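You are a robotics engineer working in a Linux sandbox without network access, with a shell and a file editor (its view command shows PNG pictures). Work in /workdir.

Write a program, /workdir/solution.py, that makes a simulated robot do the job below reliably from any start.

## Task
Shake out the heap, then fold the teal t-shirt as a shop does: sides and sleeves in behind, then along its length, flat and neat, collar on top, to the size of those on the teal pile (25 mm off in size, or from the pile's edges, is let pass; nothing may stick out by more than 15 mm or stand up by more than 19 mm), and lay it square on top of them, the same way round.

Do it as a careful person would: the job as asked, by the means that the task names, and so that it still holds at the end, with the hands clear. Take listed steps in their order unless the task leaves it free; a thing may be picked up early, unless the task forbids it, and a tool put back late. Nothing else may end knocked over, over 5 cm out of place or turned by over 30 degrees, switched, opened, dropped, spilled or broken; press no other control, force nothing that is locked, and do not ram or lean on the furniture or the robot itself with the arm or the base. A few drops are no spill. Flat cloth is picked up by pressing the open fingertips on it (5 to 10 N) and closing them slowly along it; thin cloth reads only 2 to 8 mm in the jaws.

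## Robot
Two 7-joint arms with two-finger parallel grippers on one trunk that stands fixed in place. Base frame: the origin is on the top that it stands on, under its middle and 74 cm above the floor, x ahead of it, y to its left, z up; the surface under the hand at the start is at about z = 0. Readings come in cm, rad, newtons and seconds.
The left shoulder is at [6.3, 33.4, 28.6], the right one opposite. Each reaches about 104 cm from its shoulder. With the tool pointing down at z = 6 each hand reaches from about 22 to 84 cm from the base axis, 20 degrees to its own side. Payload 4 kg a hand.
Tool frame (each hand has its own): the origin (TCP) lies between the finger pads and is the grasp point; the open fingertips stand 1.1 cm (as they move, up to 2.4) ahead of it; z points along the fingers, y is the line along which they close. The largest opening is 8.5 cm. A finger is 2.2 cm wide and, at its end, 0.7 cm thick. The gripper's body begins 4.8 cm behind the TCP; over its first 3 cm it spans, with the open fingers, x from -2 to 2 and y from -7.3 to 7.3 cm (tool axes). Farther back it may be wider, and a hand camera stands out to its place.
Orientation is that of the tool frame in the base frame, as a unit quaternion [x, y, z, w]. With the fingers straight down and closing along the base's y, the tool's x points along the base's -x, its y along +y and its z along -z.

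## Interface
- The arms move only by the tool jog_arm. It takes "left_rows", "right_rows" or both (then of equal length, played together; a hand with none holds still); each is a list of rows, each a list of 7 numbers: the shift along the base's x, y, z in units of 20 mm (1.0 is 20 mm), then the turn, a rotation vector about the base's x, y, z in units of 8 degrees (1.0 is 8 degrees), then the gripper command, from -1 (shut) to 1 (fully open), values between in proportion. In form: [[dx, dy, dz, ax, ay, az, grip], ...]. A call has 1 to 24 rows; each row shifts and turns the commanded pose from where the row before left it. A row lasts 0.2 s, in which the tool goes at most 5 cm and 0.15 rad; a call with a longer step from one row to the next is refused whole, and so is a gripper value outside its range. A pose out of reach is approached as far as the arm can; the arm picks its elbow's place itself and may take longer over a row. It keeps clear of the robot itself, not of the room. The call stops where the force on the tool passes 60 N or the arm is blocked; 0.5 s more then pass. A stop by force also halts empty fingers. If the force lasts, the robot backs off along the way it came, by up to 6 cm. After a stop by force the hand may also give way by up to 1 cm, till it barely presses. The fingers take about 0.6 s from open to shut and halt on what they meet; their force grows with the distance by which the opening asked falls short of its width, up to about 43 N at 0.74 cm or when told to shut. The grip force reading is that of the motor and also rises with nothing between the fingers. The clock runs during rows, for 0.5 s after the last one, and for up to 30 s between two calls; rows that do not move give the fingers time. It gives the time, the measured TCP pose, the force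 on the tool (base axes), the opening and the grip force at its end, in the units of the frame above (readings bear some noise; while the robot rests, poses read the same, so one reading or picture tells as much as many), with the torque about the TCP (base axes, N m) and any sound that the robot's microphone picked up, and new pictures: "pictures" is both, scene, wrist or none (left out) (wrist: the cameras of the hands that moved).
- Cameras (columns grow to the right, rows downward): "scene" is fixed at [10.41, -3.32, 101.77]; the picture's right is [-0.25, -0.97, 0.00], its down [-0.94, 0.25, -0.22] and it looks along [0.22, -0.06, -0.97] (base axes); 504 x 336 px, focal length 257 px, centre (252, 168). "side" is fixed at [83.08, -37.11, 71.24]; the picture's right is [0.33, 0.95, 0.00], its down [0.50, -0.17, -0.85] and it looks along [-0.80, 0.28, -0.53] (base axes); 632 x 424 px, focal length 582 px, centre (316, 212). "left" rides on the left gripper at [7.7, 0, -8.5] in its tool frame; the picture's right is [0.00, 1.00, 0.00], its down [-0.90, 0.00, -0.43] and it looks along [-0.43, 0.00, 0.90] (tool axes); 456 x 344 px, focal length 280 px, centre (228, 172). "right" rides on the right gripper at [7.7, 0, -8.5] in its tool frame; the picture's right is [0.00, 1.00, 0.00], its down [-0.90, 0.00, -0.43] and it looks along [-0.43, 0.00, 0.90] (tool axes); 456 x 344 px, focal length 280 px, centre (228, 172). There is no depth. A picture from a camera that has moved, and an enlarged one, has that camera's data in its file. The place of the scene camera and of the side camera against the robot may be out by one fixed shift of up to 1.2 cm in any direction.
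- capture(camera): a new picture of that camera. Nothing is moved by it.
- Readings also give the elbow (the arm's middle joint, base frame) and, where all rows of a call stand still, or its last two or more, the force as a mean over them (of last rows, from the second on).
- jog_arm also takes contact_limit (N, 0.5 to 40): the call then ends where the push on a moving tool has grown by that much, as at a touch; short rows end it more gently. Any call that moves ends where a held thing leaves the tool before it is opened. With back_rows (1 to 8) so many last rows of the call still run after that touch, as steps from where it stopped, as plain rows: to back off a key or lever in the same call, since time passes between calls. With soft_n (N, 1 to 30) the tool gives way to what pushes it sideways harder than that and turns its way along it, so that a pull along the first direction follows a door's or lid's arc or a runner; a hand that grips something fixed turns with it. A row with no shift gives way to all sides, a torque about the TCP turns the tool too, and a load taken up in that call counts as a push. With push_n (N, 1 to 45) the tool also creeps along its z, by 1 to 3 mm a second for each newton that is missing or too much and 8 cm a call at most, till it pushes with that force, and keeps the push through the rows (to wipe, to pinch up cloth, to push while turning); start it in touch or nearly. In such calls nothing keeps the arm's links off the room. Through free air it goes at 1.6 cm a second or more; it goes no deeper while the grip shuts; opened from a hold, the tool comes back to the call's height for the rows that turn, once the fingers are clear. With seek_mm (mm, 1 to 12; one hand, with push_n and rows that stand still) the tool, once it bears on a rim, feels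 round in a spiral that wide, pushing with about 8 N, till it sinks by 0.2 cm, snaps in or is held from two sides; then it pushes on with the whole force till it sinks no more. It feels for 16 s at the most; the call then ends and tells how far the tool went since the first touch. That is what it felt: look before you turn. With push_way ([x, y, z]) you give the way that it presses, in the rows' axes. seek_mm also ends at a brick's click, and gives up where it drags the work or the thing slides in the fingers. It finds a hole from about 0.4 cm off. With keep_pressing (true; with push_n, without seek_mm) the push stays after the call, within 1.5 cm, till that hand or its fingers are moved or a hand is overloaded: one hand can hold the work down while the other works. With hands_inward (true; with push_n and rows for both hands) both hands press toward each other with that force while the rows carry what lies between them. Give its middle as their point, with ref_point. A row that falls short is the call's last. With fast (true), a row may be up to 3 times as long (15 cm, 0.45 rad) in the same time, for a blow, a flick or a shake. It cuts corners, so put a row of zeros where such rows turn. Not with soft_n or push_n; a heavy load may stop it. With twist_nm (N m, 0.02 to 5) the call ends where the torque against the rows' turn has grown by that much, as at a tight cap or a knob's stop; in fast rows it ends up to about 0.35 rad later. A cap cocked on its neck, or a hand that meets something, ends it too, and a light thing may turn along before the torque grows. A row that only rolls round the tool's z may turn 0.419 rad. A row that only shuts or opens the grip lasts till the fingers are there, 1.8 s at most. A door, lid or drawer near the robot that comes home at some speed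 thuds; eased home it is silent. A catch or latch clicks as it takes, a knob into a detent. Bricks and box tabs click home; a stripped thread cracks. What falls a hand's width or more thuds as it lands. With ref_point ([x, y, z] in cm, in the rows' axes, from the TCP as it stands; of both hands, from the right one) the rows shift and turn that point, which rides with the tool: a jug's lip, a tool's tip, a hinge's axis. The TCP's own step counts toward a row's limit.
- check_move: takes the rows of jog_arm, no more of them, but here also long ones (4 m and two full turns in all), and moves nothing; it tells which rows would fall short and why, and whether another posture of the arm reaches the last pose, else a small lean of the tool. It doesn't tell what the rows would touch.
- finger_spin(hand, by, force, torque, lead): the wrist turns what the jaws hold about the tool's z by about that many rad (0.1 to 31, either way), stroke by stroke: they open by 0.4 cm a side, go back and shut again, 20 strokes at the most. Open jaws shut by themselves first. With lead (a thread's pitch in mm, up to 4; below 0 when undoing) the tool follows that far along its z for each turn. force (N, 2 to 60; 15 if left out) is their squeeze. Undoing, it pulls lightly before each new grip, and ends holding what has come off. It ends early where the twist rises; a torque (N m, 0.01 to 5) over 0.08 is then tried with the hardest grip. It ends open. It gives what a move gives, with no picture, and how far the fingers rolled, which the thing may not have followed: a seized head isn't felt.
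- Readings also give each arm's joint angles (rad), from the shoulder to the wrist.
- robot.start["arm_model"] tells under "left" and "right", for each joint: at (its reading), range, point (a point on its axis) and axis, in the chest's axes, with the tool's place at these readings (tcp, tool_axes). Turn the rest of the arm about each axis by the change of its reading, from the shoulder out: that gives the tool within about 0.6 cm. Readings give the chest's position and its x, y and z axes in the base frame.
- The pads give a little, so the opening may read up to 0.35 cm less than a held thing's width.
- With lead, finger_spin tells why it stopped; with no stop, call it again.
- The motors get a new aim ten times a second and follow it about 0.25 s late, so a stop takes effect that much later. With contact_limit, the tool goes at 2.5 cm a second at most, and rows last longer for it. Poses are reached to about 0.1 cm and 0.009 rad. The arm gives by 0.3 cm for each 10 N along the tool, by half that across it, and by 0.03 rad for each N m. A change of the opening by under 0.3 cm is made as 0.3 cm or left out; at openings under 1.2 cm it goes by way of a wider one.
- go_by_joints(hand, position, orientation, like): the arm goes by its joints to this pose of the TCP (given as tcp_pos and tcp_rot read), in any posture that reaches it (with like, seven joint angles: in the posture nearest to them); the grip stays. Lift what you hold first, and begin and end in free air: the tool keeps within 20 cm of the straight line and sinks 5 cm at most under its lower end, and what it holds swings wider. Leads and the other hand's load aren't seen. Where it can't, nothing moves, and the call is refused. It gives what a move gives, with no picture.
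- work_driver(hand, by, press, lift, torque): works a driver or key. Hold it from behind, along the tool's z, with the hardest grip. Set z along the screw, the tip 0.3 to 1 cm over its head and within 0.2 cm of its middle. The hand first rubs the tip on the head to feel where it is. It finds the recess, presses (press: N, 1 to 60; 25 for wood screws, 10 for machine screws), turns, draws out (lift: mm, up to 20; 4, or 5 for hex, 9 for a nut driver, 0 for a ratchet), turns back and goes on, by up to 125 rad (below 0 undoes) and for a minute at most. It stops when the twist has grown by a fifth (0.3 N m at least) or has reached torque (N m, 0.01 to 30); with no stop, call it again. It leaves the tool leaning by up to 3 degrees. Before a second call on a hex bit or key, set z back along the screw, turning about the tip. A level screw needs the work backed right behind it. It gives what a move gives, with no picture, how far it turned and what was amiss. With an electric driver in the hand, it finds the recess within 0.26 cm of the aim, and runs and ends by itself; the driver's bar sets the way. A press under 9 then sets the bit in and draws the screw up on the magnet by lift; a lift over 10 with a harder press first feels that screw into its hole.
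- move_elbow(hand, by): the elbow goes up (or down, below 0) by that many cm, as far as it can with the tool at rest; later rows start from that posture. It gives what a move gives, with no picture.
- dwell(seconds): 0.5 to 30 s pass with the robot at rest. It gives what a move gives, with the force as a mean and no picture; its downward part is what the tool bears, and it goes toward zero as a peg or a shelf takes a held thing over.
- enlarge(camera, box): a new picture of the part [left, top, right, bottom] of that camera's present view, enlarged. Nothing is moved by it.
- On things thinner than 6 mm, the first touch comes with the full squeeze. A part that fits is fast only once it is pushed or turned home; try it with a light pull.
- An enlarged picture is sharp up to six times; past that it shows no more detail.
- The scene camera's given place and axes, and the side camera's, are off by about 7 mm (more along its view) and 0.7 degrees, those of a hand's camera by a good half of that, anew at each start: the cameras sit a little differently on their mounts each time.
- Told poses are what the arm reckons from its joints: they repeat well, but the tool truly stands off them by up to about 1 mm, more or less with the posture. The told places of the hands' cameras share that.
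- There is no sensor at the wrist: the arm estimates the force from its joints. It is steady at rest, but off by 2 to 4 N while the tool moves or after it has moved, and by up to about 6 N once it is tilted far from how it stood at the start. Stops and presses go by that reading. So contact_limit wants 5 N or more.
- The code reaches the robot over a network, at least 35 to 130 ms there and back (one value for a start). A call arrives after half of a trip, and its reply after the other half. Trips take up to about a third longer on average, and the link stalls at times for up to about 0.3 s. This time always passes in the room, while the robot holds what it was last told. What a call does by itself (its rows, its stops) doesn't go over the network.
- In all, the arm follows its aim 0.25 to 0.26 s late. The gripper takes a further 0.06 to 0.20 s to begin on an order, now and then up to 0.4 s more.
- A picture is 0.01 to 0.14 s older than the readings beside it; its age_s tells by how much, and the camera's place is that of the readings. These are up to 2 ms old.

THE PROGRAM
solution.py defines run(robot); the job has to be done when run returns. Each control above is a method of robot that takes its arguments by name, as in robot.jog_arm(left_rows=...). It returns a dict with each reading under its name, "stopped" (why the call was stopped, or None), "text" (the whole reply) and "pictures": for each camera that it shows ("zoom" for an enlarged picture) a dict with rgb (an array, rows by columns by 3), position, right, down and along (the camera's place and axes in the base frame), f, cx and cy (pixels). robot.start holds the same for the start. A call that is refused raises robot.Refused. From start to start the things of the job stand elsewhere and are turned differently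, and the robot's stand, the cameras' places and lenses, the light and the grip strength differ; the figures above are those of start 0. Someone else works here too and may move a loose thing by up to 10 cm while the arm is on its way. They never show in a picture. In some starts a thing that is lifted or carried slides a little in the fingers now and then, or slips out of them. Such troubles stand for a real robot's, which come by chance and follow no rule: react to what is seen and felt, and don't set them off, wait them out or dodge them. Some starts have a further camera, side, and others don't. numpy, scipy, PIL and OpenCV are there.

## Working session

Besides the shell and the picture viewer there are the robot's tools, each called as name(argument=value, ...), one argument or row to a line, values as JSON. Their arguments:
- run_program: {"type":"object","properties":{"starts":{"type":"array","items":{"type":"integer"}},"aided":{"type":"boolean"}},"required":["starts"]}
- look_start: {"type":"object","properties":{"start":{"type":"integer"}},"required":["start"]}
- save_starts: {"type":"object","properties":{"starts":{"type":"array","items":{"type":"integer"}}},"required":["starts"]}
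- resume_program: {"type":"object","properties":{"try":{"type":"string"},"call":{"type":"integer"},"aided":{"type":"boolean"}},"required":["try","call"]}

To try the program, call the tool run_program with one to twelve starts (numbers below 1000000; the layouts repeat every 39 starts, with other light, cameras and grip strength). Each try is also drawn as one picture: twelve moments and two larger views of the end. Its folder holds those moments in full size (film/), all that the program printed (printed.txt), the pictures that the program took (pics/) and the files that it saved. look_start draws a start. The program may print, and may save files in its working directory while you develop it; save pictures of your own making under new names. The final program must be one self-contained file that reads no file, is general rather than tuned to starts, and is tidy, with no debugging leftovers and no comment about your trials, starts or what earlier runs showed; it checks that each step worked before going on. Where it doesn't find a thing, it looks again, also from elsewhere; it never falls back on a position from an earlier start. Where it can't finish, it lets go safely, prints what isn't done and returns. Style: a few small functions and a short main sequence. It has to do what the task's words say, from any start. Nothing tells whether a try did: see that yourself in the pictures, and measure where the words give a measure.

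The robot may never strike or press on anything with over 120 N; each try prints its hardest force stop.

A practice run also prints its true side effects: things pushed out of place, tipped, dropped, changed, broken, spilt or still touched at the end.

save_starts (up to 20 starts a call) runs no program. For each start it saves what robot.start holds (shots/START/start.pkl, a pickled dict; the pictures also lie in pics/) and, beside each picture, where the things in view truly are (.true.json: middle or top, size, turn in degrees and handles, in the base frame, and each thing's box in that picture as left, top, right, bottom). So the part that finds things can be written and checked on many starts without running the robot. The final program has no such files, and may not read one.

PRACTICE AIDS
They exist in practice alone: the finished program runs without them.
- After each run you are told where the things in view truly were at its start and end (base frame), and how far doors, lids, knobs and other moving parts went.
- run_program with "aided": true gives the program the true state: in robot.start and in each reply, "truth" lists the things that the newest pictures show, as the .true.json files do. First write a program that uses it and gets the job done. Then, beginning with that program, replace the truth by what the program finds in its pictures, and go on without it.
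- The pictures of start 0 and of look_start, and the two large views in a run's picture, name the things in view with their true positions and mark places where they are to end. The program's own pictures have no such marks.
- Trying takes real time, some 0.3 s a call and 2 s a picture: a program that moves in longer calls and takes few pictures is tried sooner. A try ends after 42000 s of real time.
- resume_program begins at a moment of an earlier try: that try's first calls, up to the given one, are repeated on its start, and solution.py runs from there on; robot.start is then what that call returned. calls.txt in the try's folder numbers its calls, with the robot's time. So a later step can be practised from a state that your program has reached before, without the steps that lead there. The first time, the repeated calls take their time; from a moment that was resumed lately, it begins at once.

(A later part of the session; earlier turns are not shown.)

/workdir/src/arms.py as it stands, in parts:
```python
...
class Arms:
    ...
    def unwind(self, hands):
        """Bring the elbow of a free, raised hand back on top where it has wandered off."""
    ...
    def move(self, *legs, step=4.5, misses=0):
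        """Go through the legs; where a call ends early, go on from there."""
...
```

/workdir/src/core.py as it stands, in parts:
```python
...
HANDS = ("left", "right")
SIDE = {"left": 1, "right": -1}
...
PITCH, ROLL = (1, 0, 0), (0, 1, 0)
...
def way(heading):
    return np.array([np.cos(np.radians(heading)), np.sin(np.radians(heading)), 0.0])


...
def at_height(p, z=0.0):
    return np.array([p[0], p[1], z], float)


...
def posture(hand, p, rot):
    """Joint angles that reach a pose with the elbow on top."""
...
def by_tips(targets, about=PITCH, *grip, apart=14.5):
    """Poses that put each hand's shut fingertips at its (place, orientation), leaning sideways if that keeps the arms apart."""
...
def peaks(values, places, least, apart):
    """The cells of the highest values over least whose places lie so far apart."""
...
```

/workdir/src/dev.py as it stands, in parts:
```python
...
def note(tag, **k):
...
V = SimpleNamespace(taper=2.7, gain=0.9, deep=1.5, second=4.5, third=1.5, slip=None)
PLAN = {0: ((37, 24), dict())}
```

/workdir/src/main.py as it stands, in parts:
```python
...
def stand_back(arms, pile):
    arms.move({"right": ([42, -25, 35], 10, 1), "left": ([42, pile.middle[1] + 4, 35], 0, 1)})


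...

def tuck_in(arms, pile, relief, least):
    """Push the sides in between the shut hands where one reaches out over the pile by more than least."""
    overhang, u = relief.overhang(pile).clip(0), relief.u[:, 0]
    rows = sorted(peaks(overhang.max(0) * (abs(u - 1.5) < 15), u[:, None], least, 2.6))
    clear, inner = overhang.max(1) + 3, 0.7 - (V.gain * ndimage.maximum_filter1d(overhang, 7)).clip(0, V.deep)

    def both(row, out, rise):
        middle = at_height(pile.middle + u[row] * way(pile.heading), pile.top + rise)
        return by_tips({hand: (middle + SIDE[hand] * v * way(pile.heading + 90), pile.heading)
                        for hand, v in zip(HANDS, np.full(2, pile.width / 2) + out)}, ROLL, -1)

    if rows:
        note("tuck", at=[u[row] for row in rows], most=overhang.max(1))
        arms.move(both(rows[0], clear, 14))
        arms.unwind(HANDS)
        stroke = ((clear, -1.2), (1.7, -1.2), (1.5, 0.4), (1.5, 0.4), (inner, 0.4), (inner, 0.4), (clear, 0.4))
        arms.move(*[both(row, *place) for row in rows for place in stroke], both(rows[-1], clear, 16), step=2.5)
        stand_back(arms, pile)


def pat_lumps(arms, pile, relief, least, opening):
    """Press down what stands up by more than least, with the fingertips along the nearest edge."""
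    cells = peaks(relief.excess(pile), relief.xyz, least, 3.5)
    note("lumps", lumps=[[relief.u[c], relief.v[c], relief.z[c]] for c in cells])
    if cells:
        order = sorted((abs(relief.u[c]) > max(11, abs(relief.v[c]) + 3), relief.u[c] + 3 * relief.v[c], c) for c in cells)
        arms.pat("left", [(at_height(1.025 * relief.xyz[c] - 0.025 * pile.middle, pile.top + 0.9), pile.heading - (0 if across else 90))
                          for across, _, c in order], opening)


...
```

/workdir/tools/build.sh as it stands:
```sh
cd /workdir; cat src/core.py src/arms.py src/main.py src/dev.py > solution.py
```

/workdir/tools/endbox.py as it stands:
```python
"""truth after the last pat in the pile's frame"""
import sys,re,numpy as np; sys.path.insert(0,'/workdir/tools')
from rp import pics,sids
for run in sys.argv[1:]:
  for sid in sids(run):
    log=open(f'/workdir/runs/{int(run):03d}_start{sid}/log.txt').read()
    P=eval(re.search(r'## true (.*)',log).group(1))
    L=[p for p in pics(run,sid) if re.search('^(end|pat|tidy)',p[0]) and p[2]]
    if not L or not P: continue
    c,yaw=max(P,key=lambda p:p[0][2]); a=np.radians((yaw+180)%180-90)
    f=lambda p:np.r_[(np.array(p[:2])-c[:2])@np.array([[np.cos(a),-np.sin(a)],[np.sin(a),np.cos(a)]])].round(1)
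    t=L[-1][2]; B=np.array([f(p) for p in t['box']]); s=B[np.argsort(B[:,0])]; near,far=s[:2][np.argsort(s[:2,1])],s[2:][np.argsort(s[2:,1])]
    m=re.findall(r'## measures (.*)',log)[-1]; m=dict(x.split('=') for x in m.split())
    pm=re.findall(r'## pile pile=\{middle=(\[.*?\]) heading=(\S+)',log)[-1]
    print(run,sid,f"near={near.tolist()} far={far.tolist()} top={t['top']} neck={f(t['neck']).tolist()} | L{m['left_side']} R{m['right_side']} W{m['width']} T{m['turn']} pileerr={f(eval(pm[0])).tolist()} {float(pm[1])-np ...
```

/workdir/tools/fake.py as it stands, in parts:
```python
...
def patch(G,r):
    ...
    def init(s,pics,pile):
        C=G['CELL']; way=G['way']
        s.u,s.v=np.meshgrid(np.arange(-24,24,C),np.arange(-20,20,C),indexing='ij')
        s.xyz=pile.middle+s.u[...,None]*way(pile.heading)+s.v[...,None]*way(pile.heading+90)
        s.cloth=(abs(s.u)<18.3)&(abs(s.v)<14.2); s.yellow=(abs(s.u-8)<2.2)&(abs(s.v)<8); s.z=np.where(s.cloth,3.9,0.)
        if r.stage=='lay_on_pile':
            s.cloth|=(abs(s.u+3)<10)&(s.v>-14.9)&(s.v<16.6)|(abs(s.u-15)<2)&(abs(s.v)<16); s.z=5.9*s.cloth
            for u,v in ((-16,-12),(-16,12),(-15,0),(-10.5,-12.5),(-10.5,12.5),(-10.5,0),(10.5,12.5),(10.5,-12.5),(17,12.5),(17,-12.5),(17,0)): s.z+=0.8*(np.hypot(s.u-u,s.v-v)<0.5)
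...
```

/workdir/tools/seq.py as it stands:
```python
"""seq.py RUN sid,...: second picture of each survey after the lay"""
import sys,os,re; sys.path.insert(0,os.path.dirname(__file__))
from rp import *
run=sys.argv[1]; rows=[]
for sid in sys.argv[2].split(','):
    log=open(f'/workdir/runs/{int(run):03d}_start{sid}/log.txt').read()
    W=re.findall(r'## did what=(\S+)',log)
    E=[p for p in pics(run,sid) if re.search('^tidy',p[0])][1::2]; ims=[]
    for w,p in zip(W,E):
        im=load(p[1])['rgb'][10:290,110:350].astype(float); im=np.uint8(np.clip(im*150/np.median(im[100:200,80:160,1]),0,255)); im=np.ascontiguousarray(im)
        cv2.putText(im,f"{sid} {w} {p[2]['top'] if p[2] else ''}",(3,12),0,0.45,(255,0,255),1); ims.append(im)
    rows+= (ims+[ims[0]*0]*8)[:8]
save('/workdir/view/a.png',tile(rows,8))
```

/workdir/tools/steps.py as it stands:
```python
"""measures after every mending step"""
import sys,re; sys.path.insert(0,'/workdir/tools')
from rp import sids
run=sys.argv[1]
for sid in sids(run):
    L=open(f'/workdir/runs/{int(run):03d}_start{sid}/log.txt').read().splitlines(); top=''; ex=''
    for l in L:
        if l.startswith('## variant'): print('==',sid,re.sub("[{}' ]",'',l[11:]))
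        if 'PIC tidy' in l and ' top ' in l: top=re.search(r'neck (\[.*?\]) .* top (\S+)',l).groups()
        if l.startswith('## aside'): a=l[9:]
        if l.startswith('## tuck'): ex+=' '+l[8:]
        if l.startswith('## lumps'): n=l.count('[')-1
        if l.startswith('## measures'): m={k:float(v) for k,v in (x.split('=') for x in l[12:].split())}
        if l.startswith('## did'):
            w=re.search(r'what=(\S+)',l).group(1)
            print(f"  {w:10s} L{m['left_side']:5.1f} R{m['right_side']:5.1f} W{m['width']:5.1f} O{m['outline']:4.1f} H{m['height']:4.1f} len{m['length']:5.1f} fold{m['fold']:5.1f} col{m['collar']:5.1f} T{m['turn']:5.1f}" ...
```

```bash
cd /workdir; python - <<'E'
s=open('src/main.py').read()
a=s.index('def tuck_in'); b=s.index('def pat_lumps')
s=s[:a]+'''def tuck_in(arms, pile, relief, least):
    """Push the sides in between the shut hands where one reaches out over the pile by more than least."""
    overhang, u = relief.overhang(pile).clip(0), relief.u[:, 0]
    rows, clear = np.sort(peaks(overhang.max(0) * (abs(u - 1.5) < 15), u[:, None], least, 2.6), None), overhang.max(1) + 3

    def both(row, out, rise):
        middle = at_height(pile.middle + u[row] * way(pile.heading), pile.top + rise)
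        return by_tips({hand: (middle + SIDE[hand] * v * way(pile.heading + 90), pile.heading)
                        for hand, v in zip(HANDS, np.full(2, pile.width / 2) + out)}, ROLL, -1)

    def stroke(row):
        inner = 0.7 - np.minimum(V.gain * overhang[:, row - 3:row + 4].max(1), V.deep)
        return [both(row, *place) for place in ((clear, -1.2), (1.7, -1.2), (1.5, 0.4), (1.5, 0.4), (inner, 0.4), (inner, 0.4), (clear, 0.4))]

    if len(rows):
        note("tuck", at=u[rows], most=overhang.max(1))
        arms.move(both(rows[0], clear, 14))
        arms.unwind(HANDS)
        arms.move(*[leg for row in rows for leg in stroke(row)], both(rows[-1], clear, 16), step=2.5)
        stand_back(arms, pile)


'''+s[b:]
open('src/main.py','w').write(s)
E
sed -i 's/s.cloth|=(abs(s.u+3)<10)/s.cloth|=(abs(s.u+4)<10)/' tools/fake.py
sh tools/build.sh; (python tools/fake.py $(seq 0 19) > /tmp/f1.txt 2>&1 &  python tools/fake.py $(seq 20 38) > /tmp/f2.txt 2>&1; wait); cat /tmp/f1.txt /tmp/f2.txt | grep -E "start|tidy|Error|line" | cut -c1-200
```

```text
start 0 time 459 lay_on_pile
start 1 time 460 lay_on_pile
start 2 time 466 lay_on_pile
start 3 time 466 lay_on_pile
start 4 time 460 lay_on_pile
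start 5 time 466 lay_on_pile
start 6 time 466 lay_on_pile
start 7 time 462 lay_on_pile
start 8 time 464 lay_on_pile
start 9 time 458 lay_on_pile
start 10 time 459 lay_on_pile
start 11 time 456 lay_on_pile
start 12 time 464 lay_on_pile
start 13 time 457 lay_on_pile
start 14 time 458 lay_on_pile
start 15 time 463 lay_on_pile
start 16 time 460 lay_on_pile
start 17 time 460 lay_on_pile
start 18 time 456 lay_on_pile
start 19 time 465 lay_on_pile
start 20 time 459 lay_on_pile
start 21 time 457 lay_on_pile
start 22 time 458 lay_on_pile
start 23 time 456 lay_on_pile
start 24 time 458 lay_on_pile
start 25 time 462 lay_on_pile
start 26 time 466 lay_on_pile
start 27 time 458 lay_on_pile
start 28 time 458 lay_on_pile
start 29 time 458 lay_on_pile
start 30 time 461 lay_on_pile
start 31 time 461 lay_on_pile
start 32 time 461 lay_on_pile
start 33 time 463 lay_on_pile
start 34 time 456 lay_on_pile
start 35 time 459 lay_on_pile
start 36 time 456 lay_on_pile
start 37 time 461 lay_on_pile
start 38 time 456 lay_on_pile
```

```bash
cd /workdir; cat /tmp/f1.txt /tmp/f2.txt | grep -vE "^start|Not done" | cut -c1-150 | sort | awk '{print $1,$2,$3}' | uniq -c; python - <<'E'
import numpy as np
G={}; exec(open('src/core.py').read(),G); globals().update(G)
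for px,py,h in ((52,40,1),(37,24,0),(41,40,3),(39,20,-4),(48,30,-9)):
  for u in (-13.5,0,16.5):
    m=np.array([px,py,4.3])+u*way(h)
    P=by_tips({hand:(m+SIDE[hand]*14.5*way(h+90),h) for hand in HANDS},ROLL,-1)
    print(px,py,u,*[P[k][1].apply([0,0,1]).round(2) for k in HANDS],*[posture(k,*P[k][:2]).round(1) for k in HANDS])
E
```

```text
      1 ('fold_length/take_corners/scoop', 'arms') (2.92,
      4 ('fold_second_side/lay_edge', 'pole left')
      3 ('fold_second_side/lay_edge', 'table right')
      1 ('lay_on_pile', 'arms') (2.82,
      1 ('lay_on_pile', 'q2 left')
52 40 -13.5 [ 0.  0. -1.] [ 0.  0. -1.] [-0.6  0.6  0.   2.   0.   0.6  0.6] [ 1.1  1.1  0.   0.8 -0.   1.2 -1. ]
52 40 0 [ 0.  0. -1.] [ 0.26  0.   -0.97] [-0.4  0.7  0.   1.6  0.   0.8  0.4] [ 1.   1.2  0.   0.6  0.2  1.2 -1.1]
52 40 16.5 [ 0.  0. -1.] [ 0.74  0.01 -0.67] [-0.3  1.1  0.   0.9 -0.   1.2  0.3] [ 1.   1.3  0.   0.7  0.9  0.9 -1.5]
37 24 -13.5 [-0.26  0.   -0.97] [ 0.  0. -1.] [-0.2  0.4  0.   2.4  0.1  0.5  0.1] [ 1.2  0.7  0.   1.8 -0.   0.7 -1.2]
37 24 0 [ 0.  0. -1.] [ 0.  0. -1.] [-0.2  0.5  0.   2.3  0.   0.4  0.2] [ 0.9  0.8  0.   1.5  0.   0.8 -0.9]
37 24 16.5 [ 0.  0. -1.] [ 0.  0. -1.] [-0.1  0.7  0.   1.7  0.   0.7  0.1] [ 0.7  1.   0.   1.  -0.   1.1 -0.7]
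41 40 -13.5 [ 0.  0. -1.] [ 0.  0. -1.] [-0.8  0.4  0.   2.3 -0.   0.4  0.7] [ 1.2  1.   0.   1.1 -0.   1.1 -1.2]
41 40 0 [ 0.  0. -1.] [ 0.  0. -1.] [-0.6  0.6  0.   2.   0.   0.6  0.5] [ 1.   1.1  0.   0.7  0.   1.3 -1. ]
41 40 16.5 [ 0.  0. -1.] [ 0.45  0.02 -0.89] [-0.4  0.8  0.   1.4  0.   0.9  0.4] [ 1.   1.2  0.   0.7  0.4  1.  -1.1]
39 20 -13.5 [-0.21  0.01 -0.98] [ 0.  0. -1.] [-0.1  0.4  0.   2.4  0.1  0.5  0.1] [ 1.1  0.6  0.   1.9 -0.   0.6 -1.2]
39 20 0 [ 0.  0. -1.] [ 0.  0. -1.] [-0.   0.5  0.   2.2 -0.   0.5  0.1] [ 0.9  0.7  0.   1.6 -0.   0.8 -0.9]
39 20 16.5 [ 0.  0. -1.] [ 0.  0. -1.] [-0.   0.7  0.   1.6  0.   0.8  0.1] [ 0.7  0.9  0.   1.2 -0.   1.  -0.7]
48 30 -13.5 [ 0.  0. -1.] [ 0.  0. -1.] [-0.4  0.5  0.   2.2  0.   0.5  0.6] [ 1.1  0.9  0.   1.3  0.   0.9 -1.2]
48 30 0 [ 0.  0. -1.] [ 0.  0. -1.] [-0.3  0.7  0.   1.8  0.   0.7  0.4] [ 0.9  1.   0.   1.1 -0.   1.1 -1. ]
48 30 16.5 [ 0.  0. -1.] [ 0.1  -0.02 -0.99] [-0.1  0.9  0.   1.2  0.   1.   0.3] [ 0.7  1.2  0.   0.5  0.1  1.3 -0.9]
```

```bash
cd /workdir; python - <<'E'
import glob,collections
D=collections.defaultdict(list)
for f in sorted(glob.glob('runs/*_start*')):
    r,s=f[5:].split('_start'); 
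    if int(r)>=16: D[int(s)%39].append(int(r))
for k in range(39): print(k,D[k])
E
```

```text
0 [16, 17, 18, 20, 21, 23, 24]
1 []
2 [16, 17, 18, 19, 20, 22, 23, 24]
3 [19, 22]
4 []
5 [21]
6 [16, 17, 18, 20, 22, 23, 24]
7 [16, 17, 18, 20, 22, 23, 24]
8 [16, 17, 18, 20, 22, 23]
9 [21, 23]
10 [19, 22]
11 [19, 24]
12 [16, 17, 18, 20]
13 [16, 17, 18, 20, 22, 23]
14 [19]
15 [21, 24]
16 [21, 23, 24]
17 [21]
18 [19]
19 [16, 17, 18, 19, 20, 21, 23, 24]
20 [24]
21 [16, 17, 18, 20, 21, 22, 24]
22 [19, 22, 23]
23 [16, 17, 18, 20]
24 []
25 [16, 17, 18, 20, 23, 24]
26 [19, 22]
27 [19]
28 []
29 []
30 [16, 17, 18, 20, 22, 23, 24]
31 [21]
32 []
33 [19]
34 []
35 [19]
36 [21]
37 [21, 22]
38 [21]
```

```bash
cd /workdir; python - <<'E'
s=open('src/dev.py').read()
s=s[:s.index('PLAN = {')]+'''B = dict(second=1.5, third=4.5)
PLAN = {0: ((37, 24), {}), 1: ((50, 30), B), 2: ((46, 40), B), 4: ((46, 30), {}), 6: ((52, 40), {}), 21: ((39, 20), B), 24: ((45, 24), B), 28: ((47.5, 25), {}), 34: ((49, 20), B)}
'''
open('src/dev.py','w').write(s)
E
sh tools/build.sh; python tools/fake.py 21
```

```text
Not done: the length is off by 2.7 cm; the width is off by 2.6 cm
start 21 time 457 lay_on_pile
    ('fold_second_side/lay_edge', 'pole left') (2.81, [25.0, -7.0, 6.0])
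```

run_program(
  starts=[273,274,275,277,279,294,297,299,301,302,305,307],
  aided=true,
)

```text
start 273: the program ran to its end; ended at 576 s after 236 calls; force stops 0; side effects: none; picture: runs/025_start273/film.png
truly, at the start (base frame, cm): teal t-shirt middle [18.2, -11.7, 4.4], its own corners (two of the hem, then the upper outer ends) [[27.6, -12.3, 0.4], [16.8, -13.4, 0.2], [28.1, -0.2, 1.2], [24.0, -18.6, 0.1]], the middle of its top edge [7.7, -6.9, 0.4], 12% lying open; folded teal t-shirt middle [36.9, 24.4, 2.9], turned 90.0 degrees; folded teal t-shirt middle [35.1, 25.3, 0.9], turned 87.0 degrees
truly, at the end (base frame, cm): teal t-shirt middle [38.5, 24.6, 5.0], its own corners (two of the hem, then the upper outer ends) [[28.2, 17.5, 4.1], [27.5, 33.2, 4.2], [30.7, 30.1, 5.4], [27.7, 24.6, 4.0]], the middle of its top edge [20.3, 25.3, 4.1], 31% lying open
The shirt lies folded on the pile.

start 274: the program ran to its end; ended at 528 s after 218 calls; force stops 0; side effects: none; picture: runs/025_start274/film.png
truly, at the start (base frame, cm): teal t-shirt middle [26.4, -3.8, 4.4], its own corners (two of the hem, then the upper outer ends) [[35.8, -2.7, 0.4], [25.4, -5.8, 0.2], [34.0, 9.3, 1.2], [33.4, -9.6, 0.1]], the middle of its top edge [15.2, -1.0, 0.4], 12% lying open; folded teal t-shirt middle [50.3, 30.3, 2.9], turned 89.0 degrees; folded teal t-shirt middle [48.6, 31.2, 0.9], turned 86.0 degrees
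truly, at the end (base frame, cm): teal t-shirt middle [53.0, 31.1, 4.9], its own corners (two of the hem, then the upper outer ends) [[41.2, 24.2, 4.2], [41.6, 41.0, 4.3], [44.1, 31.4, 4.4], [43.5, 34.4, 5.6]], the middle of its top edge [33.7, 30.3, 4.1], 32% lying open
The shirt lies folded on the pile.

start 275: the program ran to its end; ended at 479 s after 202 calls; force stops 0; side effects: none; picture: runs/025_start275/film.png
truly, at the start (base frame, cm): teal t-shirt middle [21.3, 5.7, 4.4], its own corners (two of the hem, then the upper outer ends) [[30.7, 6.4, 0.4], [20.2, 3.8, 0.2], [29.5, 18.5, 1.2], [28.1, -0.4, 0.1]], the middle of its top edge [10.3, 9.0, 0.4], 12% lying open; folded teal t-shirt middle [46.4, 39.9, 2.9], turned 94.0 degrees; folded teal t-shirt middle [44.7, 40.2, 0.9], turned 91.0 degrees
truly, at the end (base frame, cm): teal t-shirt middle [49.6, 40.6, 5.1], its own corners (two of the hem, then the upper outer ends) [[36.5, 33.7, 4.1], [35.2, 48.8, 4.6], [41.2, 37.8, 4.7], [40.0, 44.1, 6.0]], the middle of its top edge [31.9, 40.4, 4.1], 28% lying open
The shirt lies folded on the pile.

start 277: the program ran to its end; ended at 544 s after 220 calls; force stops 0; side effects: none; picture: runs/025_start277/film.png
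truly, at the start (base frame, cm): teal t-shirt middle [29.0, -6.5, 4.4], its own corners (two of the hem, then the upper outer ends) [[38.2, -8.4, 0.4], [27.4, -8.0, 0.2], [40.3, 3.5, 1.2], [33.8, -14.2, 0.1]], the middle of its top edge [19.3, -0.3, 0.4], 12% lying open; folded teal t-shirt middle [46.4, 29.7, 2.9], turned 90.0 degrees; folded teal t-shirt middle [44.7, 30.4, 0.9], turned 88.0 degrees
truly, at the end (base frame, cm): teal t-shirt middle [48.4, 30.2, 5.1], its own corners (two of the hem, then the upper outer ends) [[36.4, 24.0, 4.2], [34.6, 38.2, 4.2], [41.0, 27.1, 5.5], [40.5, 37.1, 5.5]], the middle of its top edge [29.6, 29.9, 4.1], 28% lying open
The shirt lies folded on the pile.

start 279: the program ran to its end; ended at 583 s after 233 calls; force stops 0; side effects: none; picture: runs/025_start279/film.png
truly, at the start (base frame, cm): teal t-shirt middle [25.0, 5.4, 4.4], its own corners (two of the hem, then the upper outer ends) [[34.4, 5.2, 0.4], [23.7, 3.6, 0.2], [34.3, 17.3, 1.2], [31.2, -1.3, 0.1]], the middle of its top edge [14.3, 9.6, 0.4], 12% lying open; folded teal t-shirt middle [52.2, 39.5, 2.9], turned 91.0 degrees; folded teal t-shirt middle [50.4, 40.1, 0.9], turned 89.0 degrees
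truly, at the end (base frame, cm): teal t-shirt middle [54.9, 41.2, 5.1], its own corners (two of the hem, then the upper outer ends) [[43.9, 35.0, 4.1], [44.9, 49.3, 4.2], [46.9, 41.7, 4.7], [44.2, 43.3, 4.0]], the middle of its top edge [35.8, 42.9, 4.1], 30% lying open
The shirt lies folded on the pile.

start 294: the program ran to its end; ended at 567 s after 225 calls; force stops 0; side effects: none; picture: runs/025_start294/film.png
truly, at the start (base frame, cm): teal t-shirt middle [22.0, -16.5, 4.4], its own corners (two of the hem, then the upper outer ends) [[31.3, -18.2, 0.4], [20.5, -18.1, 0.2], [33.1, -6.2, 1.2], [27.0, -24.1, 0.1]], the middle of its top edge [12.2, -10.5, 0.4], 12% lying open; folded teal t-shirt middle [39.0, 20.0, 2.9], turned 86.0 degrees; folded teal t-shirt middle [37.4, 21.4, 0.9], turned 83.0 degrees
truly, at the end (base frame, cm): teal t-shirt middle [40.9, 20.4, 5.0], its own corners (two of the hem, then the upper outer ends) [[29.7, 10.9, 4.1], [32.5, 31.3, 4.2], [32.5, 22.0, 4.1], [29.4, 21.6, 4.0]], the middle of its top edge [22.0, 23.1, 4.1], 32% lying open
The shirt lies folded on the pile.

start 297: the program ran to its end; ended at 588 s after 228 calls; force stops 0; side effects: none; picture: runs/025_start297/film.png
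truly, at the start (base frame, cm): teal t-shirt middle [26.8, -11.7, 4.4], its own corners (two of the hem, then the upper outer ends) [[36.2, -11.0, 0.4], [25.7, -13.6, 0.2], [35.0, 1.1, 1.2], [33.6, -17.8, 0.1]], the middle of its top edge [15.8, -8.3, 0.4], 12% lying open; folded teal t-shirt middle [44.6, 23.8, 2.9], turned 87.0 degrees; folded teal t-shirt middle [43.0, 25.1, 0.9], turned 84.0 degrees
truly, at the end (base frame, cm): teal t-shirt middle [46.7, 24.7, 5.1], its own corners (two of the hem, then the upper outer ends) [[35.4, 18.2, 4.4], [39.2, 37.9, 4.4], [39.3, 24.5, 4.6], [33.2, 27.5, 4.0]], the middle of its top edge [27.2, 28.0, 4.1], 30% lying open
Not done: the collar is off by 2.7 cm; the length is off by 2.8 cm

start 299: the program ran to its end; ended at 507 s after 208 calls; force stops 0; side effects: none; picture: runs/025_start299/film.png
truly, at the start (base frame, cm): teal t-shirt middle [26.1, 4.7, 4.4], its own corners (two of the hem, then the upper outer ends) [[35.5, 4.0, 0.4], [24.7, 3.0, 0.2], [36.1, 16.1, 1.2], [31.8, -2.3, 0.1]], the middle of its top edge [15.7, 9.7, 0.4], 12% lying open; folded teal t-shirt middle [50.7, 39.2, 2.9], turned 89.0 degrees; folded teal t-shirt middle [48.9, 40.1, 0.9], turned 87.0 degrees
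truly, at the end (base frame, cm): teal t-shirt middle [52.9, 40.0, 5.0], its own corners (two of the hem, then the upper outer ends) [[39.2, 29.4, 4.1], [40.2, 52.2, 4.3], [44.0, 39.6, 4.4], [44.2, 40.4, 4.8]], the middle of its top edge [34.7, 40.1, 4.1], 30% lying open
The shirt lies folded on the pile.

start 301: the program ran to its end; ended at 543 s after 225 calls; force stops 0; side effects: none; picture: runs/025_start301/film.png
truly, at the start (base frame, cm): teal t-shirt middle [24.2, -10.3, 4.4], its own corners (two of the hem, then the upper outer ends) [[33.5, -11.8, 0.4], [22.7, -11.9, 0.2], [35.1, 0.2, 1.2], [29.3, -17.8, 0.1]], the middle of its top edge [14.2, -4.5, 0.4], 12% lying open; folded teal t-shirt middle [47.2, 24.5, 2.9], turned 91.0 degrees; folded teal t-shirt middle [45.4, 25.1, 0.9], turned 89.0 degrees
truly, at the end (base frame, cm): teal t-shirt middle [51.2, 25.1, 4.8], its own corners (two of the hem, then the upper outer ends) [[41.6, 16.5, 4.1], [43.0, 41.0, 0.3], [40.9, 27.8, 4.1], [42.5, 27.3, 5.1]], the middle of its top edge [31.1, 24.8, 4.1], 32% lying open
Not done: the left side is off by 3.1 cm; the width is off by 2.7 cm; the outline is off by 1.7 cm

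start 302: the program ran to its end; ended at 510 s after 202 calls; force stops 0; side effects: none; picture: runs/025_start302/film.png
truly, at the start (base frame, cm): teal t-shirt middle [28.7, -11.4, 4.4], its own corners (two of the hem, then the upper outer ends) [[37.9, -13.7, 0.4], [27.1, -12.9, 0.2], [40.5, -1.9, 1.2], [33.2, -19.3, 0.1]], the middle of its top edge [19.3, -4.8, 0.4], 12% lying open; folded teal t-shirt middle [45.2, 25.0, 2.9], turned 95.0 degrees; folded teal t-shirt middle [43.6, 25.2, 0.9], turned 92.0 degrees
truly, at the end (base frame, cm): teal t-shirt middle [47.2, 25.5, 5.0], its own corners (two of the hem, then the upper outer ends) [[35.7, 15.4, 4.1], [34.7, 34.0, 4.4], [38.8, 25.6, 4.6], [36.6, 23.5, 4.0]], the middle of its top edge [27.9, 24.4, 4.1], 31% lying open
The shirt lies folded on the pile.

start 305: the program ran to its end; ended at 467 s after 199 calls; force stops 0; side effects: none; picture: runs/025_start305/film.png
truly, at the start (base frame, cm): teal t-shirt middle [21.8, -6.3, 4.4], its own corners (two of the hem, then the upper outer ends) [[31.2, -6.2, 0.4], [20.5, -8.2, 0.2], [30.7, 5.9, 1.2], [28.1, -12.8, 0.1]], the middle of its top edge [11.0, -2.3, 0.4], 12% lying open; folded teal t-shirt middle [47.2, 29.5, 2.9], turned 91.0 degrees; folded teal t-shirt middle [45.4, 30.1, 0.9], turned 89.0 degrees
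truly, at the end (base frame, cm): teal t-shirt middle [49.6, 29.3, 5.0], its own corners (two of the hem, then the upper outer ends) [[36.7, 23.4, 4.1], [37.7, 38.5, 4.2], [41.8, 25.6, 4.4], [40.9, 34.3, 6.1]], the middle of its top edge [31.4, 28.9, 4.1], 28% lying open
The shirt lies folded on the pile.

start 307: the program ran to its end; ended at 524 s after 214 calls; force stops 0; side effects: none; picture: runs/025_start307/film.png
truly, at the start (base frame, cm): teal t-shirt middle [29.7, -15.2, 4.4], its own corners (two of the hem, then the upper outer ends) [[39.1, -16.0, 0.4], [28.3, -16.9, 0.2], [39.9, -4.0, 1.2], [35.4, -22.3, 0.1]], the middle of its top edge [19.4, -10.1, 0.4], 12% lying open; folded teal t-shirt middle [48.9, 19.9, 2.9], turned 88.0 degrees; folded teal t-shirt middle [47.2, 21.0, 0.9], turned 85.0 degrees
truly, at the end (base frame, cm): teal t-shirt middle [51.1, 19.6, 5.0], its own corners (two of the hem, then the upper outer ends) [[37.9, 11.6, 4.1], [38.7, 28.6, 4.1], [42.9, 17.6, 4.4], [41.6, 24.7, 6.1]], the middle of its top edge [33.2, 20.8, 4.1], 29% lying open
The shirt lies folded on the pile.
```

```bash
cd /workdir; sed -i "s/ T{m\['turn'\]:5.1f}//" tools/steps.py; sed -i "s/ T{m\['turn'\]}//" tools/endbox.py; python tools/steps.py 025; python tools/endbox.py 025; python tools/seq.py 025 273,274,275,277,279,294; cp view/a.png view/b.png;  python tools/seq.py 025 297,299,301,302,305,307; grep -E "## (SHORT|unwind|REFUSED|TROUBLE|SNAG)" runs/025*/log.txt | cut -c1-200
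```

```text
== 273 taper:2.7,gain:0.9,deep:1.5,second:4.5,third:1.5,slip:None,layout:0
  lay        L  1.0 R  2.3 W  3.0 O 0.7 H 2.1 len  1.6 fold  1.1 col -1.1 7.9 [20.4, 25.1, 4.1] 
  tuck_in    L  0.1 R  1.4 W  0.9 O 1.4 H 3.7 len  1.3 fold  0.8 col -1.1 9.6 [20.4, 25.2, 4.1]  at=[-12.6, -9.9, -7.2, -4.5, -1.8, 2.1, 5.1, 9.0] most=[1.0, 2.3]
  pat_lumps  L  1.3 R  2.6 W  3.3 O 1.4 H 1.6 len  1.2 fold  0.5 col -1.3 7.9 [20.3, 25.2, 4.1] 14
  tuck_in    L  0.7 R  1.1 W  0.9 O 1.0 H 3.1 len  1.1 fold  0.5 col -1.3 9.1 [20.3, 25.3, 4.1]  at=[-11.4, -7.2, -2.7, 0.3, 3.0, 9.0] most=[1.3, 2.6]
  pat_lumps  L  1.0 R  2.3 W  3.0 O 1.2 H 1.7 len  1.3 fold  0.5 col -1.4 7.8 [20.3, 25.3, 4.1] 14
  tuck_in    L  1.0 R  1.4 W  1.5 O 1.1 H 2.8 len  0.9 fold  0.1 col -1.4 8.6 [20.3, 25.3, 4.1]  at=[-4.5, -1.8] most=[1.0, 2.3]
  pat_lumps  L  1.0 R  1.1 W  1.8 O 1.0 H 1.8 len  1.2 fold  0.5 col -1.4 7.6 [20.3, 25.3, 4.1] 11
  pat_lumps  L  1.3 R  1.4 W  2.4 O 1.2 H 1.5 len  1.3 fold  0.5 col -1.4 7.4 [20.3, 25.3, 4.1] 3
== 274 taper:2.7,gain:0.9,deep:1.5,second:1.5,third:4.5,slip:None,layout:1
  lay        L  2.6 R -0.3 W  2.0 O 1.1 H 2.5 len  2.0 fold  1.6 col -1.0 7.8 [33.7, 31.1, 4.1] 
  tuck_in    L  1.1 R  0.3 W  0.8 O 1.1 H 2.6 len  0.6 fold  0.5 col -0.7 8.0 [33.8, 30.3, 4.1]  at=[-12.3, -9.6, -5.1, -2.4, 0.3, 3.0, 5.7, 8.4] most=[2.6, 0.3]
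  pat_lumps  L  1.7 R  0.6 W  2.0 O 0.6 H 1.6 len  1.0 fold  0.8 col -0.8 7.0 [33.8, 30.3, 4.1] 14
  tuck_in    L  1.1 R  0.3 W  0.6 O 1.2 H 2.4 len  0.5 fold  0.5 col -0.7 7.8 [33.8, 30.3, 4.1]  at=[-9.3, -4.5, -1.8, 0.9] most=[1.7, 0.6]
  pat_lumps  L  1.4 R  0.9 W  1.8 O 0.6 H 1.5 len  0.4 fold  0.1 col -0.8 6.7 [33.8, 30.3, 4.1] 14
  tuck_in    L  1.1 R  0.3 W  0.8 O 0.8 H 2.1 len  0.6 fold  0.5 col -0.8 7.5 [33.7, 30.3, 4.1]  at=[-4.2] most=[1.4, 0.9]
  pat_lumps  L  1.7 R  0.9 W  2.0 O 0.6 H 1.4 len  0.7 fold  0.5 col -0.9 6.7 [33.7, 30.3, 4.1] 12
== 275 taper:2.7,gain:0.9,deep:1.5,second:1.5,third:4.5,slip:None,layout:2
  lay        L  1.4 R -0.6 W  0.6 O 0.5 H 1.6 len -0.3 fold  1.4 col  1.1 7.8 [32.0, 40.4, 4.1] 
  tuck_in    L  0.2 R -0.6 W -0.9 O 0.7 H 1.5 len -0.3 fold  1.4 col  1.1 7.8 [32.0, 40.4, 4.1]  at=[-10.5, -7.8] most=[1.4, 0.0]
  pat_lumps  L  1.1 R -0.6 W  0.3 O 0.6 H 1.2 len -0.4 fold  1.1 col  0.9 7.2 [32.0, 40.4, 4.1] 12
  tuck_in    L  0.5 R -0.6 W -0.6 O 0.6 H 0.9 len -0.4 fold  1.1 col  0.9 7.2 [32.0, 40.3, 4.1]  at=[-10.8] most=[1.1, 0.0]
  pat_lumps  L  0.2 R -0.3 W -0.9 O 0.8 H 1.2 len -0.3 fold  1.1 col  0.8 7.2 [32.0, 40.3, 4.1] 1
  pat_lumps  L  0.2 R -0.6 W -0.9 O 0.6 H 0.8 len -0.3 fold  1.1 col  0.8 7.0 [31.9, 40.4, 4.1] 5
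== 277 taper:2.7,gain:0.9,deep:1.5,second:4.5,third:1.5,slip:None,layout:4
  lay        L -0.2 R  0.2 W -0.6 O 1.1 H 3.3 len -0.7 fold -1.1 col -1.0 8.9 [30.0, 30.1, 4.1] 
  pat_lumps  L  0.1 R  1.7 W  0.9 O 1.7 H 1.9 len -0.8 fold -1.4 col -1.2 7.7 [29.8, 30.1, 4.1] 14
  tuck_in    L -0.2 R -0.4 W -0.9 O 0.8 H 1.7 len -0.5 fold -1.1 col -1.2 7.7 [29.8, 30.1, 4.1]  at=[-3.9, -0.3] most=[0.1, 1.7]
  pat_lumps  L  0.1 R -0.1 W -0.6 O 0.9 H 1.5 len -0.5 fold -1.1 col -1.2 7.2 [29.6, 30.0, 4.1] 14
  pat_lumps  L  0.1 R -0.1 W -0.3 O 0.8 H 1.4 len -0.5 fold -1.1 col -1.2 7.1 [29.6, 29.9, 4.1] 14
  pat_lumps  L  0.1 R -0.1 W -0.3 O 0.9 H 1.7 len -0.5 fold -1.1 col -1.1 7.3 [29.6, 29.9, 4.1] 2
  pat_lumps  L  0.1 R -0.1 W -0.3 O 0.8 H 1.5 len -0.5 fold -1.1 col -1.2 7.1 [29.6, 29.9, 4.1] 2
== 279 taper:2.7,gain:0.9,deep:1.5,second:4.5,third:1.5,slip:None,layout:6
  lay        L  1.9 R -0.4 W  1.2 O 0.6 H 2.4 len  0.5 fold  0.5 col -0.7 8.1 [35.5, 42.9, 4.1] 
  tuck_in    L  1.0 R -0.4 W  0.3 O 0.7 H 2.8 len  0.3 fold  0.5 col -0.5 8.4 [35.7, 42.7, 4.1]  at=[-12.6, -9.9, -7.2, -4.5, -1.8, 0.9, 3.6, 6.3] most=[1.9, 0.0]
  pat_lumps  L  1.3 R -0.4 W  0.6 O 0.6 H 1.8 len  0.9 fold  0.8 col -0.7 7.5 [35.7, 42.7, 4.1] 14
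  tuck_in    L  1.0 R -0.4 W  0.3 O 0.6 H 2.1 len  0.6 fold  0.5 col -0.7 7.6 [35.8, 42.8, 4.1]  at=[-12.6, -9.9, -7.2, -3.6, -0.9, 2.4, 5.4] most=[1.3, 0.0]
  pat_lumps  L  1.0 R -0.4 W  0.3 O 0.6 H 1.8 len  0.9 fold  0.8 col -0.7 7.5 [35.8, 42.8, 4.1] 14
  tuck_in    L  1.3 R -0.7 W  0.3 O 0.7 H 1.7 len  0.6 fold  0.5 col -0.7 7.5 [35.8, 42.9, 4.1]  at=[-13.2] most=[1.3, 0.0]
  pat_lumps  L  1.3 R -0.4 W  0.6 O 0.6 H 1.6 len  1.2 fold  1.1 col -0.7 7.5 [35.8, 42.9, 4.1] 5
  pat_lumps  L  1.3 R -0.7 W  0.3 O 0.5 H 1.6 len  0.9 fold  0.8 col -0.7 7.5 [35.8, 42.9, 4.1] 2
  pat_lumps  L  1.3 R -0.7 W  0.3 O 0.7 H 1.5 len  0.6 fold  0.5 col -0.7 7.5 [35.8, 42.9, 4.1] 1
== 294 taper:2.7,gain:0.9,deep:1.5,second:1.5,third:4.5,slip:None,layout:21
  lay        L  0.8 R  1.8 W  2.1 O 0.9 H 4.5 len  1.8 fold  0.9 col -1.5 8.1 [22.1, 22.9, 4.1] 
  tuck_in    L  0.5 R  0.6 W -0.0 O 1.5 H 3.5 len  1.4 fold  0.6 col -1.5 9.1 [22.1, 23.0, 4.1]  at=[-11.7, -9.0, -6.3, -3.6, -0.9] most=[0.8, 1.8]
  pat_lumps  L  1.1 R  0.6 W  1.2 O 0.9 H 5.8 len  1.4 fold  0.3 col -1.7 7.6 [22.0, 23.1, 4.1] 14
  tuck_in    L  0.8 R  0.3 W  0.9 O 0.7 H 3.1 len  1.4 fold  0.3 col -1.7 8.6 [22.0, 23.1, 4.1]  at=[-5.7, -2.4, 0.3] most=[1.1, 0.6]
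  pat_lumps  L  1.1 R  0.6 W  1.5 O 0.7 H 1.7 len  2.1 fold  0.9 col -1.8 7.2 [22.0, 23.1, 4.1] 14
  pat_lumps  L  1.1 R  0.6 W  1.5 O 0.6 H 4.3 len  1.7 fold  0.6 col -1.8 6.9 [22.0, 23.1, 4.1] 10
  pat_lumps  L  1.1 R  0.6 W  1.5 O 0.7 H 3.8 len  2.1 fold  0.9 col -1.8 7.0 [22.0, 23.1, 4.1] 2
  pat_lumps  L  1.1 R  0.6 W  1.5 O 0.5 H 1.9 len  1.8 fold  0.6 col -1.8 7.0 [22.0, 23.1, 4.1] 1
== 297 taper:2.7,gain:0.9,deep:1.5,second:1.5,third:4.5,slip:None,layout:24
  lay        L  1.3 R -0.4 W  0.0 O 1.2 H 2.6 len  2.6 fold  0.7 col -2.5 8.7 [27.2, 28.2, 4.1] 
  tuck_in    L  0.4 R -0.4 W -0.9 O 0.9 H 2.5 len  2.5 fold  0.7 col -2.5 8.7 [27.2, 28.2, 4.1]  at=[-13.5, -10.8, -7.8, -5.1, -2.1] most=[1.3, 0.0]
  pat_lumps  L  1.3 R -0.1 W  0.6 O 1.2 H 1.7 len  3.3 fold  1.3 col -2.6 7.9 [27.2, 28.2, 4.1] 14
  tuck_in    L  0.1 R -0.4 W -0.9 O 1.2 H 2.0 len  3.3 fold  1.3 col -2.6 7.9 [27.2, 28.2, 4.1]  at=[-13.5, -10.8, -3.6, -0.9, 1.8] most=[1.3, 0.0]
  pat_lumps  L  0.7 R  0.2 W  0.3 O 0.9 H 1.5 len  3.0 fold  1.0 col -2.7 7.2 [27.2, 28.1, 4.1] 14
  pat_lumps  L  0.4 R  0.2 W  0.3 O 0.8 H 1.4 len  2.7 fold  0.7 col -2.6 7.1 [27.2, 28.1, 4.1] 4
  pat_lumps  L  0.7 R  0.5 W  0.9 O 0.9 H 1.3 len  2.8 fold  0.7 col -2.7 7.2 [27.2, 28.0, 4.1] 3
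== 299 taper:2.7,gain:0.9,deep:1.5,second:4.5,third:1.5,slip:None,layout:6
  lay        L  2.0 R -0.8 W  0.9 O 0.9 H 2.4 len -0.0 fold -0.0 col -0.6 8.1 [34.5, 41.0, 4.1] 
  tuck_in    L  0.2 R -0.6 W -0.6 O 1.2 H 3.4 len  0.1 fold  0.3 col -0.3 8.9 [34.8, 40.1, 4.1]  at=[-12.0, -9.3, -6.6, -3.9, -1.2] most=[2.1, 0.0]
  pat_lumps  L  1.1 R  0.1 W  0.6 O 0.7 H 1.4 len  0.2 fold  0.3 col -0.5 7.3 [34.7, 40.1, 4.1] 14
  tuck_in    L  0.6 R  0.1 W  0.3 O 0.9 H 1.7 len  1.1 fold  1.2 col -0.5 7.9 [34.7, 40.0, 4.1]  at=[-10.8, -6.3] most=[1.2, 0.0]
  pat_lumps  L  1.1 R  0.1 W  0.9 O 0.7 H 1.2 len  0.7 fold  0.9 col -0.4 7.0 [34.7, 40.1, 4.1] 14
  pat_lumps  L  1.8 R  0.1 W  1.5 O 0.8 H 1.2 len  1.0 fold  1.2 col -0.4 6.8 [34.7, 40.1, 4.1] 3
== 301 taper:2.7,gain:0.9,deep:1.5,second:4.5,third:1.5,slip:None,layout:28
  lay        L  2.2 R  1.7 W  3.0 O 1.6 H 2.3 len  0.7 fold  0.5 col -0.8 7.9 [31.1, 24.7, 4.1] 
  tuck_in    L  1.9 R  0.5 W  1.5 O 1.6 H 3.1 len  0.6 fold  0.5 col -0.7 8.4 [31.1, 24.7, 4.1]  at=[-13.5, -10.5, -7.5, -3.9, -1.2, 2.1, 4.8] most=[2.2, 1.7]
  pat_lumps  L  1.9 R  1.1 W  1.8 O 1.3 H 1.8 len  1.2 fold  1.1 col -0.8 7.1 [31.1, 24.8, 4.1] 14
  tuck_in    L  1.3 R  0.5 W  0.6 O 0.8 H 2.2 len  0.9 fold  0.8 col -0.7 7.8 [31.1, 24.8, 4.1]  at=[-13.5, -10.5, -7.8, -3.6, 0.6, 3.3, 6.0, 10.5] most=[1.9, 1.1]
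  pat_lumps  L  1.3 R  1.7 W  2.1 O 1.7 H 1.5 len  0.9 fold  0.8 col -0.7 7.0 [31.1, 24.8, 4.1] 14
  tuck_in    L  2.5 R  0.8 W  2.1 O 1.7 H 2.3 len  0.8 fold  0.8 col -0.7 8.1 [31.1, 24.8, 4.1]  at=[-9.6, -5.1, 0.0] most=[1.3, 1.7]
  pat_lumps  L  3.1 R  1.4 W  2.7 O 1.7 H 1.4 len  1.3 fold  1.4 col -0.6 7.0 [31.1, 24.8, 4.1] 14
== 302 taper:2.7,gain:0.9,deep:1.5,second:1.5,third:4.5,slip:None,layout:24
  lay        L  0.6 R  1.2 W  1.2 O 1.2 H 2.3 len  0.8 fold  0.3 col -1.1 8.0 [28.0, 24.4, 4.1] 
  tuck_in    L  0.2 R -0.2 W -0.9 O 0.9 H 2.6 len  0.8 fold  0.3 col -1.1 8.3 [28.0, 24.4, 4.1]  at=[-7.5, -4.2, 1.5] most=[0.5, 1.2]
  pat_lumps  L  0.6 R  0.1 W -0.0 O 0.7 H 1.7 len  1.0 fold  0.3 col -1.3 7.3 [28.0, 24.4, 4.1] 14
  pat_lumps  L  0.6 R  0.1 W  0.3 O 0.6 H 1.5 len  1.0 fold  0.3 col -1.3 7.3 [27.9, 24.4, 4.1] 14
  pat_lumps  L  0.6 R  0.1 W  0.3 O 0.6 H 1.3 len  0.8 fold -0.0 col -1.4 7.0 [27.9, 24.4, 4.1] 7
== 305 taper:2.7,gain:0.9,deep:1.5,second:4.5,third:1.5,slip:None,layout:4
  lay        L -0.3 R  0.3 W -0.6 O 0.7 H 1.8 len  0.7 fold  0.9 col -0.4 7.6 [31.7, 29.0, 4.1] 
  pat_lumps  L -0.3 R  0.9 W  0.0 O 0.7 H 1.3 len -0.1 fold -0.0 col -0.6 7.0 [31.6, 29.0, 4.1] 14
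  tuck_in    L -0.3 R  0.3 W -0.6 O 0.9 H 1.1 len  0.8 fold  0.9 col -0.5 7.0 [31.5, 29.0, 4.1]  at=[-9.6] most=[0.0, 1.0]
  pat_lumps  L -0.7 R  0.7 W -0.3 O 0.6 H 1.2 len  0.2 fold  0.3 col -0.5 7.0 [31.4, 28.9, 4.1] 7
  pat_lumps  L -0.3 R  0.7 W -0.6 O 0.6 H 1.1 len  0.3 fold  0.3 col -0.6 7.0 [31.4, 28.9, 4.1] 1
== 307 taper:2.7,gain:0.9,deep:1.5,second:1.5,third:4.5,slip:None,layout:34
  lay        L -0.4 R  3.0 W  1.5 O 1.0 H 2.6 len -0.4 fold  0.2 col  0.0 8.1 [33.5, 20.6, 4.1] 
  tuck_in    L -0.4 R  1.2 W -0.0 O 1.1 H 2.5 len -0.7 fold -0.1 col  0.0 8.2 [33.5, 20.9, 4.1]  at=[-9.6, -6.9, -4.2, -1.5, 1.2, 3.9, 6.6] most=[0.0, 3.0]
  pat_lumps  L  0.2 R  2.1 W  0.3 O 1.4 H 1.3 len -0.5 fold -0.1 col -0.1 7.4 [33.4, 20.8, 4.1] 14
  tuck_in    L  0.2 R  0.6 W -0.3 O 1.1 H 2.4 len -0.6 fold -0.1 col -0.1 8.4 [33.4, 20.8, 4.1]  at=[-8.4, -4.8, -2.1, 1.8, 4.5] most=[0.2, 2.1]
  pat_lumps  L  0.2 R  2.1 W  0.3 O 1.8 H 1.7 len -0.5 fold -0.1 col -0.1 7.1 [33.3, 20.8, 4.1] 14
  tuck_in    L  0.2 R  2.1 W  1.2 O 1.5 H 1.9 len -0.5 fold -0.1 col -0.1 8.0 [33.3, 20.8, 4.1]  at=[-1.5] most=[0.2, 2.1]
  pat_lumps  L  0.5 R  1.5 W  0.6 O 1.1 H 1.1 len -0.2 fold  0.2 col -0.1 7.1 [33.2, 20.8, 4.1] 14
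025 273 near=[[-14.7, -13.8], [-15.0, 14.5]] far=[[17.6, -13.5], [18.3, 14.4]] top=7.4 neck=[-16.6, 0.9] | L1.3 R1.4 W2.4 pileerr=[0.4, 0.5] 0.0
025 274 near=[[-15.3, -13.6], [-15.5, 14.1]] far=[[19.2, -13.2], [19.1, 13.8]] top=6.7 neck=[-16.6, -0.3] | L1.73 R0.93 W2.05 pileerr=[-0.0, 0.3] 0.4
025 275 near=[[-14.1, -12.5], [-12.3, 14.2]] far=[[18.6, -12.9], [20.1, 11.4]] top=7.0 neck=[-14.4, 1.5] | L0.23 R-0.57 W-0.94 pileerr=[0.6, 0.4] -0.2
025 277 near=[[-15.6, -12.2], [-14.7, 14.0]] far=[[17.6, -12.7], [17.5, 13.0]] top=7.1 neck=[-16.8, 0.2] | L0.1 R-0.1 W-0.3 pileerr=[-0.4, 0.0] -0.0
025 279 near=[[-15.9, -11.3], [-13.6, 16.5]] far=[[17.4, -12.7], [19.5, 13.8]] top=7.5 neck=[-16.3, 3.7] | L1.3 R-0.7 W0.3 pileerr=[0.1, 0.7] -1.0
025 294 near=[[-14.5, -14.2], [-16.5, 14.7]] far=[[17.9, -12.7], [18.9, 14.0]] top=7.0 neck=[-17.2, 1.9] | L1.13 R0.63 W1.47 pileerr=[0.4, 0.6] -0.1
025 297 near=[[-16.4, -11.0], [-13.8, 15.7]] far=[[17.1, -13.2], [19.0, 13.1]] top=7.2 neck=[-17.6, 3.3] | L0.72 R0.52 W0.93 pileerr=[0.2, 0.4] -0.4
025 299 near=[[-15.3, -14.0], [-14.8, 14.0]] far=[[18.2, -12.6], [18.9, 13.2]] top=6.8 neck=[-16.0, 0.6] | L1.75 R0.05 W1.5 pileerr=[0.6, 0.3] 1.0
025 301 near=[[-13.8, -13.7], [-15.2, 14.5]] far=[[19.6, -14.6], [19.8, 13.4]] top=7.0 neck=[-16.1, 0.6] | L3.1 R1.4 W2.7 pileerr=[1.0, 0.4] -1.0
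025 302 near=[[-15.4, -13.5], [-16.4, 14.1]] far=[[18.2, -13.0], [17.7, 13.8]] top=7.0 neck=[-17.3, 0.9] | L0.55 R0.05 W0.3 pileerr=[0.0, 0.5] -0.2
025 305 near=[[-14.3, -13.4], [-15.4, 12.5]] far=[[17.9, -13.5], [18.4, 12.3]] top=7.0 neck=[-15.8, -0.3] | L-0.35 R0.65 W-0.6 pileerr=[0.2, -0.0] -1.0
025 307 near=[[-14.2, -13.9], [-12.4, 15.0]] far=[[18.8, -12.8], [17.6, 11.7]] top=7.1 neck=[-15.7, 0.4] | L0.53 R1.53 W0.56 pileerr=[0.8, 0.1] 0.6
runs/025_start273/log.txt:## unwind hand=right off=0.56
runs/025_start273/log.txt:## unwind hand=right off=0.58
runs/025_start273/log.txt:## unwind hand=left off=0.62
runs/025_start273/log.txt:## unwind hand=left off=0.87
runs/025_start273/log.txt:## unwind hand=right off=0.58
runs/025_start274/log.txt:## unwind hand=left off=0.71
runs/025_start274/log.txt:## unwind hand=right off=0.58
runs/025_start275/log.txt:## unwind hand=left off=2.13
runs/025_start275/log.txt:## unwind hand=left off=2.61
runs/025_start275/log.txt:## unwind hand=left off=2.0
runs/025_start275/log.txt:## unwind hand=right off=0.59
runs/025_start277/log.txt:## unwind hand=left off=0.91
runs/025_start277/log.txt:## unwind hand=left off=1.11
runs/025_start277/log.txt:## unwind hand=left off=0.62
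runs/025_start277/log.txt:## unwind hand=right off=0.6
runs/025_start279/log.txt:## unwind hand=left off=0.83
runs/025_start279/log.txt:## unwind hand=left off=1.33
runs/025_start279/log.txt:## unwind hand=left off=2.0
runs/025_start279/log.txt:## unwind hand=right off=0.57
runs/025_start294/log.txt:## unwind hand=left off=1.18
runs/025_start294/log.txt:## unwind hand=right off=0.63
runs/025_start297/log.txt:## unwind hand=left off=1.04
runs/025_start297/log.txt:## unwind hand=right off=0.58
runs/025_start299/log.txt:## unwind hand=left off=0.69
runs/025_start299/log.txt:## unwind hand=left off=2.16
runs/025_start299/log.txt:## unwind hand=left off=1.96
runs/025_start299/log.txt:## unwind hand=right off=0.62
runs/025_start301/log.txt:## unwind hand=left off=1.31
runs/025_start301/log.txt:## unwind hand=right off=0.64
runs/025_start302/log.txt:## unwind hand=left off=0.65
runs/025_start302/log.txt:## unwind hand=left off=0.87
runs/025_start302/log.txt:## unwind hand=right off=0.58
runs/025_start305/log.txt:## unwind hand=left off=1.01
runs/025_start305/log.txt:## unwind hand=left off=1.29
runs/025_start305/log.txt:## unwind hand=left off=2.07
runs/025_start305/log.txt:## unwind hand=right off=0.58
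runs/025_start307/log.txt:## unwind hand=left off=0.75
runs/025_start307/log.txt:## unwind hand=right off=0.57
```

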